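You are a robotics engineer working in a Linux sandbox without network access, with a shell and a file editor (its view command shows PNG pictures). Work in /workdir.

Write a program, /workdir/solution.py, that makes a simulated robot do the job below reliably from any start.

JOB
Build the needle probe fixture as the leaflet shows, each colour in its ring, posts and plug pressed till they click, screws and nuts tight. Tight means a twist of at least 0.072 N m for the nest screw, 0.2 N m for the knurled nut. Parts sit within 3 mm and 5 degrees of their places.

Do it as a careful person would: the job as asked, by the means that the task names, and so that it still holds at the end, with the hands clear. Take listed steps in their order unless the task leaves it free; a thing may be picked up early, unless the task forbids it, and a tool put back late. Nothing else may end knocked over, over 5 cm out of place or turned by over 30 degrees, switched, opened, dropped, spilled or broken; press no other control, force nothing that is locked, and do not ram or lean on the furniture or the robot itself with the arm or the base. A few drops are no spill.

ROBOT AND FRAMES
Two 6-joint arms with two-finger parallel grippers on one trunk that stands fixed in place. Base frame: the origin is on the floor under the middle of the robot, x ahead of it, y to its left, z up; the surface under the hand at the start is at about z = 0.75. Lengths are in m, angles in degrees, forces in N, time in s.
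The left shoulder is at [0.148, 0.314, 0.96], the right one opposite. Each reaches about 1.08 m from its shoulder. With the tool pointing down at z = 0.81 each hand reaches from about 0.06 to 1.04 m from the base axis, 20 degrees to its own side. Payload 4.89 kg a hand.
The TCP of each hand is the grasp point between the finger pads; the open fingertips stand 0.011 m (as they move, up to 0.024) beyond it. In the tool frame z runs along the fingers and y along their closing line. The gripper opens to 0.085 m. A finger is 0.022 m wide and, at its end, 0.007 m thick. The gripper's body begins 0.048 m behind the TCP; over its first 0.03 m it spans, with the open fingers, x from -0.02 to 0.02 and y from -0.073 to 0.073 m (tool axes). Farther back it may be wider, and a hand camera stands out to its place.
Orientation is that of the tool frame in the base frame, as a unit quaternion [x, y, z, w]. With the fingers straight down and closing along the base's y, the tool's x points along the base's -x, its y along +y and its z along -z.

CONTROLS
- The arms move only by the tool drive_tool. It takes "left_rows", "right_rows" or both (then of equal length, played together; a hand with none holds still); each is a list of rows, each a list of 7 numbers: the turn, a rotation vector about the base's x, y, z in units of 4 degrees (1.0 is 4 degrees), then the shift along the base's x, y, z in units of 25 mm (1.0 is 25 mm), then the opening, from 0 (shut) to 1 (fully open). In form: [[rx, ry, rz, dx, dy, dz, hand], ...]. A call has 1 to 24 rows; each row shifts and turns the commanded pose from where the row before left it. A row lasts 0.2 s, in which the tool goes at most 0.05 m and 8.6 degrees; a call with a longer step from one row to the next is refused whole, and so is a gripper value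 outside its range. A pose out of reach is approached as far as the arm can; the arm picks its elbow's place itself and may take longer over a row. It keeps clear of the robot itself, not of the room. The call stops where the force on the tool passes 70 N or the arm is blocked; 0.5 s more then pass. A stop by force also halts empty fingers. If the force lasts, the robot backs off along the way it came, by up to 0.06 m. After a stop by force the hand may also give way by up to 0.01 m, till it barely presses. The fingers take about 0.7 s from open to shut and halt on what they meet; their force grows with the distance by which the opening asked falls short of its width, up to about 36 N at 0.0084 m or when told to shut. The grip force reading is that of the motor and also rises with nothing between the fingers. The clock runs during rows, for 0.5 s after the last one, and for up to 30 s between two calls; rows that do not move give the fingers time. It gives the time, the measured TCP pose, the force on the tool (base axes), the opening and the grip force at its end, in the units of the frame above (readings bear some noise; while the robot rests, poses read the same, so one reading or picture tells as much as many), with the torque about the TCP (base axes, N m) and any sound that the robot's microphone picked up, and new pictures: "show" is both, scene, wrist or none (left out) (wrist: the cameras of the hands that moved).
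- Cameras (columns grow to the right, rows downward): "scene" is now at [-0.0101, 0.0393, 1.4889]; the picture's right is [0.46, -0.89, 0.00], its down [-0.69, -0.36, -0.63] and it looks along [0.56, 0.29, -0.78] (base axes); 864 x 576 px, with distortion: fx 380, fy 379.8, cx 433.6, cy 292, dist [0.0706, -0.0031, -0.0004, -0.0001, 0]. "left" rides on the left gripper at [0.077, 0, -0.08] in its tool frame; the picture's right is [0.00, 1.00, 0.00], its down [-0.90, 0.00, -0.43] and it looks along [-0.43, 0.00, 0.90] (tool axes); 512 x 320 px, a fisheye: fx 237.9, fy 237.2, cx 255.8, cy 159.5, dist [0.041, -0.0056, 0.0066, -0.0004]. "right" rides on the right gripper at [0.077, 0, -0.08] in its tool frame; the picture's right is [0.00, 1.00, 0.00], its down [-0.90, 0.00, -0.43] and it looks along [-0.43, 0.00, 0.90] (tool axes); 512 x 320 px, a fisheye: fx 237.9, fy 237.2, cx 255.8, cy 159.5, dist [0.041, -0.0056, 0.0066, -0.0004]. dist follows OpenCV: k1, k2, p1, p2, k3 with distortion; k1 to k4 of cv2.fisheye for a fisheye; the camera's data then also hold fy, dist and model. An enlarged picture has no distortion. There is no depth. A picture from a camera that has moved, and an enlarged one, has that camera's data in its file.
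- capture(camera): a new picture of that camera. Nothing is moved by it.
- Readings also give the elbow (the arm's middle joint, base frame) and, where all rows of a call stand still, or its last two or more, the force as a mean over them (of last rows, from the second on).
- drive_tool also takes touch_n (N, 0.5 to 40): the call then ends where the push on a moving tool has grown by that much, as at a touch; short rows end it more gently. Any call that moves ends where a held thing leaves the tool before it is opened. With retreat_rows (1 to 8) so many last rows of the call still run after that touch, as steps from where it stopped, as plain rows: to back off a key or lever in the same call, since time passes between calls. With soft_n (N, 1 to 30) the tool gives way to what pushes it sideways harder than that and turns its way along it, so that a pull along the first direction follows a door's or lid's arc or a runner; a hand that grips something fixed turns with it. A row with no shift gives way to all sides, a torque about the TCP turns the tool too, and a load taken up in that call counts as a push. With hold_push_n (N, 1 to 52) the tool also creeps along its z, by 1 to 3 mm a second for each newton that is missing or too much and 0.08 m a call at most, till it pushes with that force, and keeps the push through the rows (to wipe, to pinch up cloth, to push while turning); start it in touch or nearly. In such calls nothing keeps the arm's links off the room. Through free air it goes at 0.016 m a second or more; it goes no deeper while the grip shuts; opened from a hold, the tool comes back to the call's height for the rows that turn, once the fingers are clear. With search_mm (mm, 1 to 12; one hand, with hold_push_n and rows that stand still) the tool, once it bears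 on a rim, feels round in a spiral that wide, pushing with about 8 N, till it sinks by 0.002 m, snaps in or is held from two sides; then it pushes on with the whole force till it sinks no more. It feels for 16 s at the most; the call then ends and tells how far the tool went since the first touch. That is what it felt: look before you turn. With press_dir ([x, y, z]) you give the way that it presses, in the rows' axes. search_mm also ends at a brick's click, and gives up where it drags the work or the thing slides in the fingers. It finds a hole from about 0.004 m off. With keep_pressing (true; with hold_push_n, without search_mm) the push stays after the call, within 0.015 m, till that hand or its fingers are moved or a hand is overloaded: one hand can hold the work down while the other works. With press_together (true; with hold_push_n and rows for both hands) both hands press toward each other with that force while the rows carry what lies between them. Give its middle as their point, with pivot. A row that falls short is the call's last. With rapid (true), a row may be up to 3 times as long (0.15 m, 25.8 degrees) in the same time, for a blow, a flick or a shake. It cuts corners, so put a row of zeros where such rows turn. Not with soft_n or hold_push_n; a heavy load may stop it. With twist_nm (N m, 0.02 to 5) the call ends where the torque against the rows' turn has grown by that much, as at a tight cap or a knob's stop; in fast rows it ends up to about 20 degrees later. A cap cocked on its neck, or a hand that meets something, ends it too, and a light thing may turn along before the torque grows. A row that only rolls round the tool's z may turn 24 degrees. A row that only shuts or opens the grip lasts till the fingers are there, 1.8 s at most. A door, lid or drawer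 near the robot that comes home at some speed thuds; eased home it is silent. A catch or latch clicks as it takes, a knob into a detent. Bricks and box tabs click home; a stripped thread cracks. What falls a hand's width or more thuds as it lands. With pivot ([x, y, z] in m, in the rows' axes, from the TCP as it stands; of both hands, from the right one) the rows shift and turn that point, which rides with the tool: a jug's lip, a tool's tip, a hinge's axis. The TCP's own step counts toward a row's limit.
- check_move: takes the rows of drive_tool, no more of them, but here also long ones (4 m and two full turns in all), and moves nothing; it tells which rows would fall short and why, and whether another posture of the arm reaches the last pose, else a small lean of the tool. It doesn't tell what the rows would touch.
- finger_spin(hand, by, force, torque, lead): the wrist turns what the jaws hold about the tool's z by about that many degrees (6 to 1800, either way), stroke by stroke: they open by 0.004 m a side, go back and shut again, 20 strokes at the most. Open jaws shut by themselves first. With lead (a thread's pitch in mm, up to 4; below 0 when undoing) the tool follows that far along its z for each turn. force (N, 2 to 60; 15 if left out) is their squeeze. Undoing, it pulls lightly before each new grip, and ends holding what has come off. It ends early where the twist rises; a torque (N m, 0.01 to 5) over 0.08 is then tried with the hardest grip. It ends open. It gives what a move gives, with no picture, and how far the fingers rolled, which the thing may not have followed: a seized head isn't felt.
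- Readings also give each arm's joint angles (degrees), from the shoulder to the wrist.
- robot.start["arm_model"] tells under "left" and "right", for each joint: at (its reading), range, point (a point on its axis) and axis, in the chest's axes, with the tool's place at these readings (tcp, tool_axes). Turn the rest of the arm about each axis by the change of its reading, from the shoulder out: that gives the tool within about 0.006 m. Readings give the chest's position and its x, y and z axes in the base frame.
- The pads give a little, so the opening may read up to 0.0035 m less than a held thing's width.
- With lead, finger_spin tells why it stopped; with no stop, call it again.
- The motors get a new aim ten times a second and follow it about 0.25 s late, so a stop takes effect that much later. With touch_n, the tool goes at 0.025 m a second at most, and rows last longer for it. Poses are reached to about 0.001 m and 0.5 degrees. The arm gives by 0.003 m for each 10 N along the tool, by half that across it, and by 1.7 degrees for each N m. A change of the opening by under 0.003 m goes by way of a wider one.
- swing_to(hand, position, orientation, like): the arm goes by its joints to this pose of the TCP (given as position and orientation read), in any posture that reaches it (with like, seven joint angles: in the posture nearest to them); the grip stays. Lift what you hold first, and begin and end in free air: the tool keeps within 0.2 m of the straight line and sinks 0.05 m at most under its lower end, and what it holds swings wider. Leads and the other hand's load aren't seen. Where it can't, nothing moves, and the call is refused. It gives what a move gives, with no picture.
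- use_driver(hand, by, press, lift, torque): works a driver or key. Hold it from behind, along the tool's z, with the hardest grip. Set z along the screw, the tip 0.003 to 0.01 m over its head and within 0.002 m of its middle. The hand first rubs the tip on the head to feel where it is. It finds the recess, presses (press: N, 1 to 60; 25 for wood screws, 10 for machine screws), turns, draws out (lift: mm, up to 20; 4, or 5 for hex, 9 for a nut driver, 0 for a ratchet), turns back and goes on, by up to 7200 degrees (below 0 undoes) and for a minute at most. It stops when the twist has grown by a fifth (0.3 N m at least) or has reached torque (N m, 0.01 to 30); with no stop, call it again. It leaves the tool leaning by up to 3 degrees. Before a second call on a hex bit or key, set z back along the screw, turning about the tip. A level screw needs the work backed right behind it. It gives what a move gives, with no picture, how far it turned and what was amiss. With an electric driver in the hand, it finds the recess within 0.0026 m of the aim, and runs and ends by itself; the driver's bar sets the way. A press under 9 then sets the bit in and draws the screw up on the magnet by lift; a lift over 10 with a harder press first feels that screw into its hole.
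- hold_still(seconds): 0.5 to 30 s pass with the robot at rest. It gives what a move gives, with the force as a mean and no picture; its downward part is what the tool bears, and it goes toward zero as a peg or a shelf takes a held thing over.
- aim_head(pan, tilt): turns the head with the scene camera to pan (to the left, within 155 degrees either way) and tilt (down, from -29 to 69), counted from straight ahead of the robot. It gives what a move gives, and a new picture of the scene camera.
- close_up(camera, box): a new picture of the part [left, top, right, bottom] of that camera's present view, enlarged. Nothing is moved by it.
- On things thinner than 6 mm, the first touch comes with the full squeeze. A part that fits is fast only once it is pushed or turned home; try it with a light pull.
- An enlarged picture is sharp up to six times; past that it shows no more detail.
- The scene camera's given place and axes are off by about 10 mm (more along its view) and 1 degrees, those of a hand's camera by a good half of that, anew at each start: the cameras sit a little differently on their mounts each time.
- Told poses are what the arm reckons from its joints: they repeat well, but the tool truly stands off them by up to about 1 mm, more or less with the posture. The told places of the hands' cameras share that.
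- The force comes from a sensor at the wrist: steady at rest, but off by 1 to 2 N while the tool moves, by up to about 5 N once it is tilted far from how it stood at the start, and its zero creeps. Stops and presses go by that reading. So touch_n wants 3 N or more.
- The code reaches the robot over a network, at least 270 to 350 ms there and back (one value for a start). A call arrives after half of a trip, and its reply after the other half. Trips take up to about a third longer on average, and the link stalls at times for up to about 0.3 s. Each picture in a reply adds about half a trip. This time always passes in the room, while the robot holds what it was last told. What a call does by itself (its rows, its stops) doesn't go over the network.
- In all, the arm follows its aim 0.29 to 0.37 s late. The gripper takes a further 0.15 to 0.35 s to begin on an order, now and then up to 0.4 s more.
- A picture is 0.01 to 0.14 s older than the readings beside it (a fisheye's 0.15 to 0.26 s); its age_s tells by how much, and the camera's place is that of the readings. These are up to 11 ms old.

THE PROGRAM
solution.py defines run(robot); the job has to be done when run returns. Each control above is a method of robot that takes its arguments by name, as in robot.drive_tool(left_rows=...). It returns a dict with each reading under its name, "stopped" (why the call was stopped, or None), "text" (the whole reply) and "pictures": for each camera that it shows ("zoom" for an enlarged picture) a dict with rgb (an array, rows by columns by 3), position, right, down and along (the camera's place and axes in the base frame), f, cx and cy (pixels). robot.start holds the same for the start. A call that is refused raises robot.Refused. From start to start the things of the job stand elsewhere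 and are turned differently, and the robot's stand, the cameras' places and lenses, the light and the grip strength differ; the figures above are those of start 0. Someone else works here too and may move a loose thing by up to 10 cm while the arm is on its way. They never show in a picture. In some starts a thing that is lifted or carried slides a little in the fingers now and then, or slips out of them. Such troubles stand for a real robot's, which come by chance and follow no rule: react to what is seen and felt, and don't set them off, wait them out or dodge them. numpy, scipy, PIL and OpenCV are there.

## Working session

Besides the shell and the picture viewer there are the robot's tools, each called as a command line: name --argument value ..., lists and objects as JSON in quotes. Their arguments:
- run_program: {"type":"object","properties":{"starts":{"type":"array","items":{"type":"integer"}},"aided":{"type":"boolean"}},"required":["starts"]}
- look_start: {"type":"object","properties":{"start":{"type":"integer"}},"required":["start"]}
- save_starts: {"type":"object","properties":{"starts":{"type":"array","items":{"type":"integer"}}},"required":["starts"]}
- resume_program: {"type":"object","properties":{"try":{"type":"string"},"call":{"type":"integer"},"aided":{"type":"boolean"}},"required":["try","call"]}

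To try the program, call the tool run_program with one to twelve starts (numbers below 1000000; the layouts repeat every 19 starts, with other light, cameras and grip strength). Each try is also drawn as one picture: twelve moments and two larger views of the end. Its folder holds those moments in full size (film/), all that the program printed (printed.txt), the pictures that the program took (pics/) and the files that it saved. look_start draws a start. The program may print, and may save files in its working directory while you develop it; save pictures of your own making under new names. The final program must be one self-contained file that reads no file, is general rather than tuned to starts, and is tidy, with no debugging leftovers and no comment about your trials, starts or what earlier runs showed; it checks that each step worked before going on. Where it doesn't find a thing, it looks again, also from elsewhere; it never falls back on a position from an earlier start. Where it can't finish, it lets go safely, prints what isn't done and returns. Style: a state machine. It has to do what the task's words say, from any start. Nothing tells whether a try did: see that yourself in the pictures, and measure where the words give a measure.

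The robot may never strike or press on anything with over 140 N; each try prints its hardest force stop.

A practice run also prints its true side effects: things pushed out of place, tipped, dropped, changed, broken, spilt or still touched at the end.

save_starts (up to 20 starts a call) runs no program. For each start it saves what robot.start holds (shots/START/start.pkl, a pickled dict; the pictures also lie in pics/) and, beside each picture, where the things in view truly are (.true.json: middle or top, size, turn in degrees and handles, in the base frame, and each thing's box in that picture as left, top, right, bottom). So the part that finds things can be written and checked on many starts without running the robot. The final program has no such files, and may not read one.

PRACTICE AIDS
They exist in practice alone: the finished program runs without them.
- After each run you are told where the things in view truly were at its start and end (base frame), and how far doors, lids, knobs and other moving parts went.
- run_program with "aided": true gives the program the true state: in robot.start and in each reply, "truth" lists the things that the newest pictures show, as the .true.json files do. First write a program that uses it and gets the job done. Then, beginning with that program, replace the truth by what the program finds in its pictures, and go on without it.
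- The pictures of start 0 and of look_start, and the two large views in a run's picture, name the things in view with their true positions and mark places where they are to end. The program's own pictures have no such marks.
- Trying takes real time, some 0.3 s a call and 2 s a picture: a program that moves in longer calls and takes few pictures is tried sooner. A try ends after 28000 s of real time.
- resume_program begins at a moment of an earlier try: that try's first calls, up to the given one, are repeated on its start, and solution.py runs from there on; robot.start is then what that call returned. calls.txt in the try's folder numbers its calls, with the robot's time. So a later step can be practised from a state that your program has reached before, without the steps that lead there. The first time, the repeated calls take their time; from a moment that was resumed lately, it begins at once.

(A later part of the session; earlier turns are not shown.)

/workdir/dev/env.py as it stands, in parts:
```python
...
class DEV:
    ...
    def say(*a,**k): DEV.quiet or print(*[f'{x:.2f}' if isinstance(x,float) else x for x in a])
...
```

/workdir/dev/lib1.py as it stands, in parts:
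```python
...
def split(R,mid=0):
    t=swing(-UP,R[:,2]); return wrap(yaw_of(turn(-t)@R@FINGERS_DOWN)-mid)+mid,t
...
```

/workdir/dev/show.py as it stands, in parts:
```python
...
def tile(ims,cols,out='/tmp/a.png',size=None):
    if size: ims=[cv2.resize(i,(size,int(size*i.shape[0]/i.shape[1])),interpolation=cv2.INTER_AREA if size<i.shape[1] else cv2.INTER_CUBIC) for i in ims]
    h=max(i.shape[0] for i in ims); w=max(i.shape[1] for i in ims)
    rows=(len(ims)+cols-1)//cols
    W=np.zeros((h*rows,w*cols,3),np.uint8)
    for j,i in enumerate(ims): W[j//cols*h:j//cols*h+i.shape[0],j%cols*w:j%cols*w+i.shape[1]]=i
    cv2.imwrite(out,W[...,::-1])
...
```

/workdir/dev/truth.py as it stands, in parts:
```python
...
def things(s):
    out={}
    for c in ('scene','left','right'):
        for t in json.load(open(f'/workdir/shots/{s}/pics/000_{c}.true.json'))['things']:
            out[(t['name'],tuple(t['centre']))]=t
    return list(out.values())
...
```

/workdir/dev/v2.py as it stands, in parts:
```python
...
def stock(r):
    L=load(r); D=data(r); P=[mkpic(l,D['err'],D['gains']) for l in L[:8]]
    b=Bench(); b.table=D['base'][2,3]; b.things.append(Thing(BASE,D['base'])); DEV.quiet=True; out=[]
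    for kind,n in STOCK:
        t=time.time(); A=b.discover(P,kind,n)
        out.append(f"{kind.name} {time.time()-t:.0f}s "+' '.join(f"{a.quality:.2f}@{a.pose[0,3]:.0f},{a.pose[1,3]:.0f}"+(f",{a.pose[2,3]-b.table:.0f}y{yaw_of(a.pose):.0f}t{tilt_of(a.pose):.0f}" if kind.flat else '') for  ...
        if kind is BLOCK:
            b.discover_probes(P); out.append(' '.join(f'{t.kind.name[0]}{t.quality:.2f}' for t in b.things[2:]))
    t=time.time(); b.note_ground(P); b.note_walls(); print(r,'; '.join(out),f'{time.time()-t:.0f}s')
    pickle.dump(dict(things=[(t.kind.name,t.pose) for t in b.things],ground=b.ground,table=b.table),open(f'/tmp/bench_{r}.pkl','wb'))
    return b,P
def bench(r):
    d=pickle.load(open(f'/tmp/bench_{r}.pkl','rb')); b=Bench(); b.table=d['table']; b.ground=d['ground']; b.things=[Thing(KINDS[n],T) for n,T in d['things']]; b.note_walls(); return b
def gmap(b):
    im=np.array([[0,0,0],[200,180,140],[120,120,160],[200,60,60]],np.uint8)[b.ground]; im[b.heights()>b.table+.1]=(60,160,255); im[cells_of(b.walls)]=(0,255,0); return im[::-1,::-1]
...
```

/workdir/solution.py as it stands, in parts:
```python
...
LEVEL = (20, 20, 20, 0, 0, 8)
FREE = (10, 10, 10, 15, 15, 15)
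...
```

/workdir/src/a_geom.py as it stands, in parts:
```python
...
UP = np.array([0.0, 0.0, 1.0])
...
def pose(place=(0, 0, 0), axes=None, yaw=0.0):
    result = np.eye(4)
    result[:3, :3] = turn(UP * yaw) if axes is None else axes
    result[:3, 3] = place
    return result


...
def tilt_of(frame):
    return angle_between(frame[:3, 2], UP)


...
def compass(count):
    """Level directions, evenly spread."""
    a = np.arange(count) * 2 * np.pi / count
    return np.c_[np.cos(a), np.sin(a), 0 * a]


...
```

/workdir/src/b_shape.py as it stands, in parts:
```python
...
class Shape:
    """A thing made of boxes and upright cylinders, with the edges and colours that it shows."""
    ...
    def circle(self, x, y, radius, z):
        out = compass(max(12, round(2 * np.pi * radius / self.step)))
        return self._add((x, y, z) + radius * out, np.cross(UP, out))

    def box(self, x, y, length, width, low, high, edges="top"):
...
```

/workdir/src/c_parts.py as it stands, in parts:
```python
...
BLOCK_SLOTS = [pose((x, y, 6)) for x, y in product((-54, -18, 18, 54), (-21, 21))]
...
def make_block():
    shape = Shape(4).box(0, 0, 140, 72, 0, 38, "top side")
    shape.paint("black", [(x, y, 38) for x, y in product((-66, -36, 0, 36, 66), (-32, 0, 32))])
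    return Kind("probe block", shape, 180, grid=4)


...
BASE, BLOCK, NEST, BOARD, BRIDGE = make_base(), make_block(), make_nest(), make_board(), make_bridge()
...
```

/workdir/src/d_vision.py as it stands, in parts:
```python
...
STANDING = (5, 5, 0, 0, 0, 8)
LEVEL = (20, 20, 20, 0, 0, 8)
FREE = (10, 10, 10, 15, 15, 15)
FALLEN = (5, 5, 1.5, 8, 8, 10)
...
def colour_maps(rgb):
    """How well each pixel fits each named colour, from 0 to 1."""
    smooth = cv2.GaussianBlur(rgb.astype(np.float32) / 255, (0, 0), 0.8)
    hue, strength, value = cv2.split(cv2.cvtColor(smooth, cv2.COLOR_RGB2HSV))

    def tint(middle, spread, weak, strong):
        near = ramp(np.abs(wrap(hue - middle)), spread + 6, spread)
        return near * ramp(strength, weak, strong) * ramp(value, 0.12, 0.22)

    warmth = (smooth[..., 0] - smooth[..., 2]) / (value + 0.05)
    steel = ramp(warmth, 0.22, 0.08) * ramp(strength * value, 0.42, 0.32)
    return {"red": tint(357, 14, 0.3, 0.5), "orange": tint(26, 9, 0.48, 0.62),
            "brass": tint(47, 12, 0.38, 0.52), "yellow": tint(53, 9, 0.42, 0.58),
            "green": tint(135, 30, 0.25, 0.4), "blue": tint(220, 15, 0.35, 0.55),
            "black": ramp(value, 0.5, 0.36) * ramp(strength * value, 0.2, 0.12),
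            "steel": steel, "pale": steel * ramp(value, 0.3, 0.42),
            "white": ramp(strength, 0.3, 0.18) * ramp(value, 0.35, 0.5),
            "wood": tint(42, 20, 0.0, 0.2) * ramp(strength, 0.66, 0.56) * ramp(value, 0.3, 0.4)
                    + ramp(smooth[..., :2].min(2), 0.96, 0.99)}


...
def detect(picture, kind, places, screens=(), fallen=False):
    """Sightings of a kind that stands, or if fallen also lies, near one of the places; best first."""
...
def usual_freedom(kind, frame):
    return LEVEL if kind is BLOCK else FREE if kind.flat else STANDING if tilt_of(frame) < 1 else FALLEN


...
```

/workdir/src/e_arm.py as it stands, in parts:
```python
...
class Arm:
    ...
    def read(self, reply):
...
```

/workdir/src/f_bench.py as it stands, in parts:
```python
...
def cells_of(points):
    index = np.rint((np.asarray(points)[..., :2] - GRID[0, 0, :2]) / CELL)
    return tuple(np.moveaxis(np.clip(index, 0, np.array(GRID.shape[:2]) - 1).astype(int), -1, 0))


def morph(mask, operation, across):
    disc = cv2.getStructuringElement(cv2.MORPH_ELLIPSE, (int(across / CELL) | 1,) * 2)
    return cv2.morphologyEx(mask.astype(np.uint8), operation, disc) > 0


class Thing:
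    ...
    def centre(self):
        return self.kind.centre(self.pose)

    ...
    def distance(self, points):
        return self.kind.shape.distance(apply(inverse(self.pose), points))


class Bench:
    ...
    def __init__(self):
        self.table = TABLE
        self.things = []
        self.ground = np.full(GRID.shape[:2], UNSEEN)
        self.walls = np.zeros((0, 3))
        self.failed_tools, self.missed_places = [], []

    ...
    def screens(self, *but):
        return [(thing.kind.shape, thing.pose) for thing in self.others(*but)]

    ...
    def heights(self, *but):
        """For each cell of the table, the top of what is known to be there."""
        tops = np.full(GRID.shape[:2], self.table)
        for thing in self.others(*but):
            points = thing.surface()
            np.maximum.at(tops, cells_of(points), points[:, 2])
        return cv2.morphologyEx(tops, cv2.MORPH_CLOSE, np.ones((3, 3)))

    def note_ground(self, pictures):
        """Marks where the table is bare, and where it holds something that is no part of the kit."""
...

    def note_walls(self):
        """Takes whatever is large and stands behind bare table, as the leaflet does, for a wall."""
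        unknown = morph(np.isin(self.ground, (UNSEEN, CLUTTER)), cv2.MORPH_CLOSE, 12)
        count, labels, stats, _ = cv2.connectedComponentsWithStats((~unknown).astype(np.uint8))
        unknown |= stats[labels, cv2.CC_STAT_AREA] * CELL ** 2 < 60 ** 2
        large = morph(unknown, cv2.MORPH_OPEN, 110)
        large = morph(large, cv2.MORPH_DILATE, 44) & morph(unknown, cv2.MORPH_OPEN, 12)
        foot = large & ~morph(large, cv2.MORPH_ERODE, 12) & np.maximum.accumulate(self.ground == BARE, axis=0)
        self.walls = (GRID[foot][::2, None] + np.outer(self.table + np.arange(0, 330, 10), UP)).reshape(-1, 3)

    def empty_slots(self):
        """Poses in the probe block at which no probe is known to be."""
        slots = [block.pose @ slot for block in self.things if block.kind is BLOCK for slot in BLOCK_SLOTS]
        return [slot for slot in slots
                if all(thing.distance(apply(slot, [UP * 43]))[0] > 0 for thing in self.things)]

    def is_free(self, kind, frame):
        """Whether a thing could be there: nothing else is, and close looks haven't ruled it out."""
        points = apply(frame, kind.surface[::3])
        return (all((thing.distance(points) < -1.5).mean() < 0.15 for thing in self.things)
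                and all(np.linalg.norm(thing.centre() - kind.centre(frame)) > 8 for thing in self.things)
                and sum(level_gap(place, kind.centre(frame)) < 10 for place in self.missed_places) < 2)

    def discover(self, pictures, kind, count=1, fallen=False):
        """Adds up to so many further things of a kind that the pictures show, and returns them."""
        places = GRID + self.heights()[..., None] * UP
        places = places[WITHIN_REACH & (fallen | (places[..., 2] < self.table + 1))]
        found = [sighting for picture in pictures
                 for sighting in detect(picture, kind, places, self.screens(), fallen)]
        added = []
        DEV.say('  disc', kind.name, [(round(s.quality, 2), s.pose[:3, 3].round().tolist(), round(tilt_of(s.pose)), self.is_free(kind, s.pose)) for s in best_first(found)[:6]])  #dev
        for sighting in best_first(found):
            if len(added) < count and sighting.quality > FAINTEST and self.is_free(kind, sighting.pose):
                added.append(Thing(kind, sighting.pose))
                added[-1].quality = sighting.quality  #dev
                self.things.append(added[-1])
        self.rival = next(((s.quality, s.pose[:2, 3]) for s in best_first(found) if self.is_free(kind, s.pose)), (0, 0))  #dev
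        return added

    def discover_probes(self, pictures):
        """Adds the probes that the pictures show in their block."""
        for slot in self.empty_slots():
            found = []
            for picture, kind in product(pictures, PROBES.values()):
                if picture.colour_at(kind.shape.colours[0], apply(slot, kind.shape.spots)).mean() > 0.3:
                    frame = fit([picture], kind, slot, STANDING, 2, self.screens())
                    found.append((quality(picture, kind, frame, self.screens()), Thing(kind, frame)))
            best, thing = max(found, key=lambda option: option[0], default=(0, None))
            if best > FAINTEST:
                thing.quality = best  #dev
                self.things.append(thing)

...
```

View /tmp/a.png

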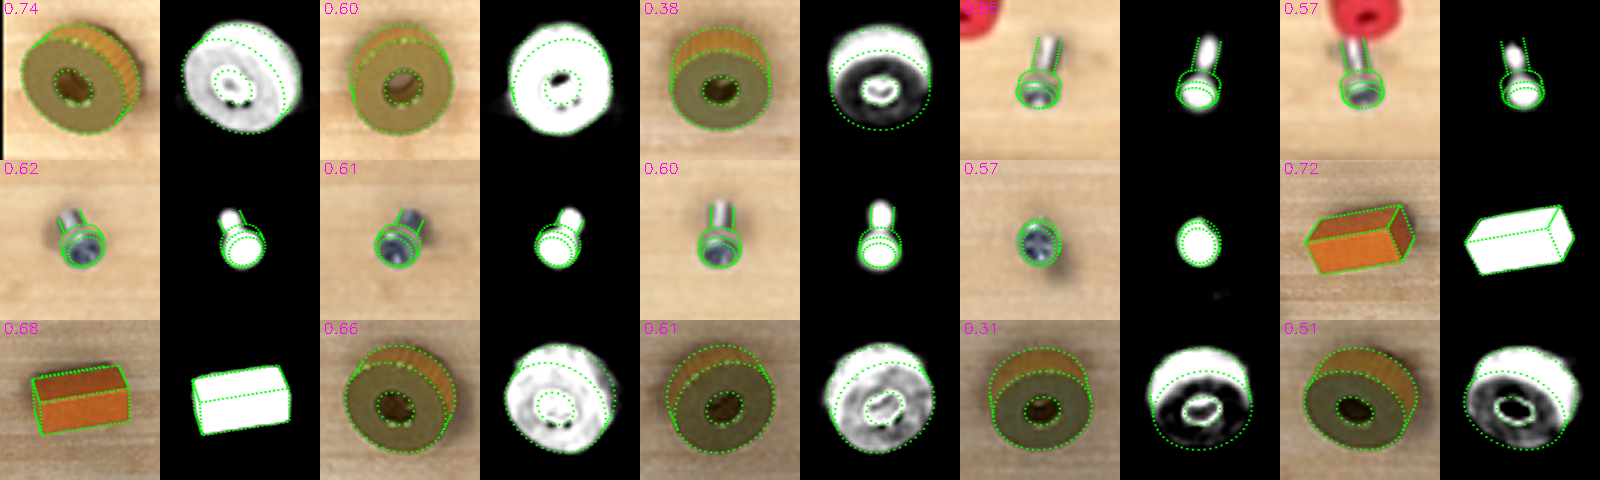

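```bash
cd /workdir; cat > dev/ed.py <<'E'
import glob
def sub(old,new,count=1):
    hits=[f for f in sorted(glob.glob('/workdir/src/*.py')) if old in open(f).read()]
    assert len(hits)==1,(hits,old[:80]); s=open(hits[0]).read(); assert count==0 or s.count(old)==count,(s.count(old),old[:80])
    open(hits[0],'w').write(s.replace(old,new))
def span(a,b,new):
    hits=[f for f in sorted(glob.glob('/workdir/src/*.py')) if a in open(f).read()]
    assert len(hits)==1,(hits,a); s=open(hits[0]).read(); i=s.index(a); j=s.index(b,i+1)
    open(hits[0],'w').write(s[:i]+new+s[j:])
E
cd dev; python3 - <<'E'
from ed import *
sub('''"brass": tint(47, 12, 0.38, 0.52), "yellow": tint(53, 9, 0.42, 0.58),''','''"brass": np.maximum(tint(47, 12, 0.38, 0.52), tint(66, 20, 0.14, 0.24)),
            "yellow": tint(53, 9, 0.42, 0.58),''')
sub('''    shape = Shape(4).box(0, 0, 140, 72, 0, 38, "top side")
''','''    shape = Shape(4).box(0, 0, 140, 72, 0, 38, "top side foot")
    for slot in BLOCK_SLOTS:
        shape.circle(*slot[:2, 3], 6.25, slot[2, 3] + 53.2)
''')
sub("return LEVEL if kind is BLOCK else FREE if kind.flat","return FREE if kind.flat")
sub("LEVEL = (20, 20, 20, 0, 0, 8)\n","")
sub('''        self.walls = np.zeros((0, 3))
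''','''        self.walls, self.walled_off = np.zeros((0, 3)), ~WITHIN_REACH
''')
span("    def note_walls(self):","    def empty_slots(",'''    def note_walls(self):
        """Takes whatever is large and stands behind bare table, as the leaflet does, for a wall."""
        bare = morph(self.ground == BARE, cv2.MORPH_OPEN, 20)
        labels = cv2.connectedComponents(morph(bare, cv2.MORPH_CLOSE, 20).astype(np.uint8))[1]
        bare &= labels == np.bincount(labels[bare], minlength=1).argmax()
        labels = cv2.connectedComponents(morph(~bare, cv2.MORPH_OPEN, 130).astype(np.uint8))[1]
        large = morph(labels == labels[-1, -1], cv2.MORPH_DILATE, 60) & ~bare
        foot = large & ~morph(large, cv2.MORPH_ERODE, 12) & np.maximum.accumulate(bare, axis=0)
        self.walls = (GRID[foot][::2, None] + np.outer(self.table + np.arange(0, 330, 10), UP)).reshape(-1, 3)
        self.walled_off = self.walled_off | large

''')
span("    def discover(self,","    def discover_probes(",'''    def rank(self, kind, sighting):
        """A sighting's quality, with a bonus for bare table round it."""
        ring = kind.centre(sighting.pose) + (kind.radius + 4) * compass(16)
        return sighting.quality + 0.2 * (self.ground[cells_of(ring)] == BARE).mean()

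    def discover(self, pictures, kind, count=1, fallen=False):
        """Adds up to so many further things of a kind that the pictures show, and returns them."""
        places = GRID + self.heights()[..., None] * UP
        places = places[~self.walled_off & (fallen | (places[..., 2] < self.table + 1))]
        found = [sighting for picture in pictures
                 for sighting in detect(picture, kind, places, self.screens(), fallen)]
        found.sort(key=lambda sighting: -self.rank(kind, sighting))
        added = []
        DEV.say('  disc', kind.name, [(round(s.quality, 2), s.pose[:3, 3].round().tolist(), round(tilt_of(s.pose)), self.is_free(kind, s.pose)) for s in found[:6]])  #dev
        for sighting in found:
            if len(added) < count and sighting.quality > FAINTEST and self.is_free(kind, sighting.pose):
                added.append(Thing(kind, sighting.pose))
                added[-1].quality = self.rank(kind, sighting) - .2  #dev
                self.things.append(added[-1])
        self.rival = next(((self.rank(kind, s) - .2, s.pose[:2, 3]) for s in found if self.is_free(kind, s.pose)), (0, 0))  #dev
        return added

''')
sub('''all((thing.distance(points) < -1.5).mean() < 0.15 for thing in self.things)
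                and all(np.linalg.norm(thing.centre() - kind.centre(frame)) > 8 for thing in self.things)''','''all((thing.distance(points) < (2 if thing.kind is kind else -1.5)).mean() < 0.15 for thing in self.things)''')
s=open('v2.py').read()
s=s.replace("DEV.quiet=True; out=[]","DEV.quiet=True; out=[]; b.note_ground(P); b.note_walls()").replace("b.note_ground(P); b.note_walls(); print","b.ground[:]=UNSEEN; b.note_ground(P); print")
open('v2.py','w').write(s)
E
export OMP_NUM_THREADS=1; (python3 v2.py 11_1 11_2 11_13 11_18 >/tmp/o1 2>&1 & python3 v2.py 11_5 11_6 11_8 11_14 >/tmp/o2 2>&1; wait); cat /tmp/o1 /tmp/o2
```

```text
11_1 probe block 8s 0.74@721,152; g0.70 b0.52 y0.89 y0.88 r0.76 r0.78 g0.70 w0.90; bridge 3s 0.79@724,594,8y-85t4; nest 8s 0.88@601,416,1y146t1 (0.41@1006,457); board 4s 0.76@612,632,2y91t1; plug 2s 0.73@819,20; nut 1s 0.83@622,277 0.80@711,3; red post 1s 0.72@989,109; black post 3s 0.84@537,205 (0.37@808,523); sleeve 4s 0.88@656,512 0.79@872,503 (0.28@980,193); screw 5s 0.65@860,204 0.61@626,67 (0.42@857,425) 1s
11_2 probe block 9s 0.65@746,90; g0.66 b0.47 y0.88 y0.87 r0.74 r0.75 g0.63 w0.89; bridge 3s 0.77@873,674,9y38t7; nest 6s 0.84@565,441,-2y60t3 (0.38@1002,218); board 4s 0.76@659,811,-2y131t1; plug 1s 0.69@577,244; nut 1s 0.74@962,26 0.70@678,-39; red post 1s 0.76@662,157; black post 3s 0.74@671,418 (0.36@867,526); sleeve 3s 0.85@644,271 0.82@643,211; screw 4s 0.59@650,12 0.59@678,322 (0.30@828,72) 0s
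11_13 probe block 6s 0.69@618,102; g0.79 b0.64 y0.84 y0.89 r0.85 r0.80 g0.70 w0.91; bridge 1s 0.86@518,485,13y99t0; nest 6s 0.35@469,497,-35y170t30 (0.32@1043,190); board 1s 0.75@539,778,9y167t9; plug 1s 0.67@551,218; nut 1s 0.74@888,-1 0.74@516,304; red post 1s 0.80@791,353; black post 3s 0.80@819,436 (0.36@696,520); sleeve 4s 0.79@802,572 0.78@594,542 (0.26@878,201); screw 4s 0.62@834,360 0.60@706,-41 (0.46@788,293) 0s
11_18 probe block 7s 0.73@632,151; g0.80 b0.63 y0.88 y0.90 r0.81 r0.82 g0.82 w0.91; bridge 2s 0.79@796,655,8y163t17; nest 6s 0.89@464,455,0y142t0 (0.35@1016,109); board 2s 0.83@446,582,-0y-21t0; plug 1s 0.64@811,-86; nut 1s 0.79@594,-28 0.68@488,16; red post 1s 0.76@711,-2; black post 3s 0.74@776,434 (0.35@695,520); sleeve 3s 0.78@836,360 0.76@711,794 (0.25@1017,102); screw 4s 0.64@558,169 0.63@560,131 (0.42@780,357) 1s
11_5 probe block 7s 0.71@735,171; g0.69 b0.53 y0.87 y0.88 r0.73 r0.76 g0.69 w0.92; bridge 3s 0.77@755,640,9y-13t4; nest 6s 0.82@635,620,0y24t3 (0.74@646,618); board 4s 0.80@626,502,-1y-161t1 (0.49@622,504); plug 2s 0.71@631,68; nut 1s 0.77@758,28 0.75@571,146; red post 2s 0.81@800,57; black post 3s 0.78@624,340 (0.34@792,710); sleeve 4s 0.77@866,519 0.72@571,398 (0.31@986,224); screw 5s 0.62@698,53 0.60@843,51 (0.32@1085,331) 0s
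11_6 probe block 9s 0.73@677,169; g0.77 b0.56 y0.90 y0.88 r0.75 r0.81 g0.75 w0.90; bridge 2s 0.88@507,605,13y-66t0; nest 7s 0.37@1035,254,15y86t6 (0.37@1005,467); board 5s 0.78@803,641,7y-162t9; plug 1s 0.72@568,341; nut 1s 0.77@892,56 0.68@540,107; red post 2s 0.81@595,282 (0.30@755,643); black post 4s 0.81@819,120 (0.30@872,335); sleeve 4s 0.90@625,512 0.78@675,545 (0.30@961,203); screw 4s 0.60@580,146 0.59@840,449 (0.38@1057,615) 0s
11_8 probe block 6s 0.72@737,108 (0.28@790,593); g0.67 b0.55 y0.87 y0.88 r0.75 r0.77 g0.74 w0.90; bridge 2s 0.87@533,467,13y-26t0; nest 7s 0.46@1006,164,34y13t13 (0.38@1069,211); board 5s 0.75@668,745,1y-40t2; plug 2s 0.73@709,-11 (0.30@725,-23); nut 1s 0.79@603,319 0.73@745,-69; red post 1s 0.81@871,444; black post 3s 0.82@533,126 (0.36@796,521); sleeve 4s 0.89@663,302 0.79@883,360 (0.26@1011,283); screw 4s 0.61@710,-94 0.60@821,-45 (0.30@943,307) 1s
11_14 probe block 7s 0.66@733,138; g0.71 b0.56 y0.88 y0.89 r0.75 r0.78 g0.73 w0.91; bridge 2s 0.85@597,416,13y175t0; nest 7s 0.46@1020,181,34y17t12 (0.37@1037,251); board 4s 0.72@821,593,1y129t2; plug 1s 0.63@792,-7; nut 1s 0.78@579,64 0.78@641,-13; red post 1s 0.81@601,239; black post 3s 0.80@532,154 (0.37@739,500); sleeve 5s 0.78@879,416 0.77@921,334 (0.29@1010,269); screw 5s 0.61@561,238 0.57@725,-62 (0.36@856,471) 0s
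```

```bash
cd /workdir/dev; python3 - <<'E'
from ed import *
sub('''        large = morph(labels == labels[-1, -1], cv2.MORPH_DILATE, 60) & ~bare
''','''        outer = np.isin(labels, np.r_[labels[-1], labels[:, 0], labels[:, -1]]) & (labels > 0)
        large = morph(outer, cv2.MORPH_DILATE, 60) & ~bare
''')
E
python3 - <<'E'
from v2 import *
def g(r):
    b=bench(r); im=gmap(b).copy(); im[b.walled_off[::-1,::-1]]//=2; return im
tile([lab(g(r),r,.5) for r in '11_1 11_2 11_13 11_18 11_5 11_6 11_8 11_14'.split()],4,size=390)
E
```

```text
(no output)
```

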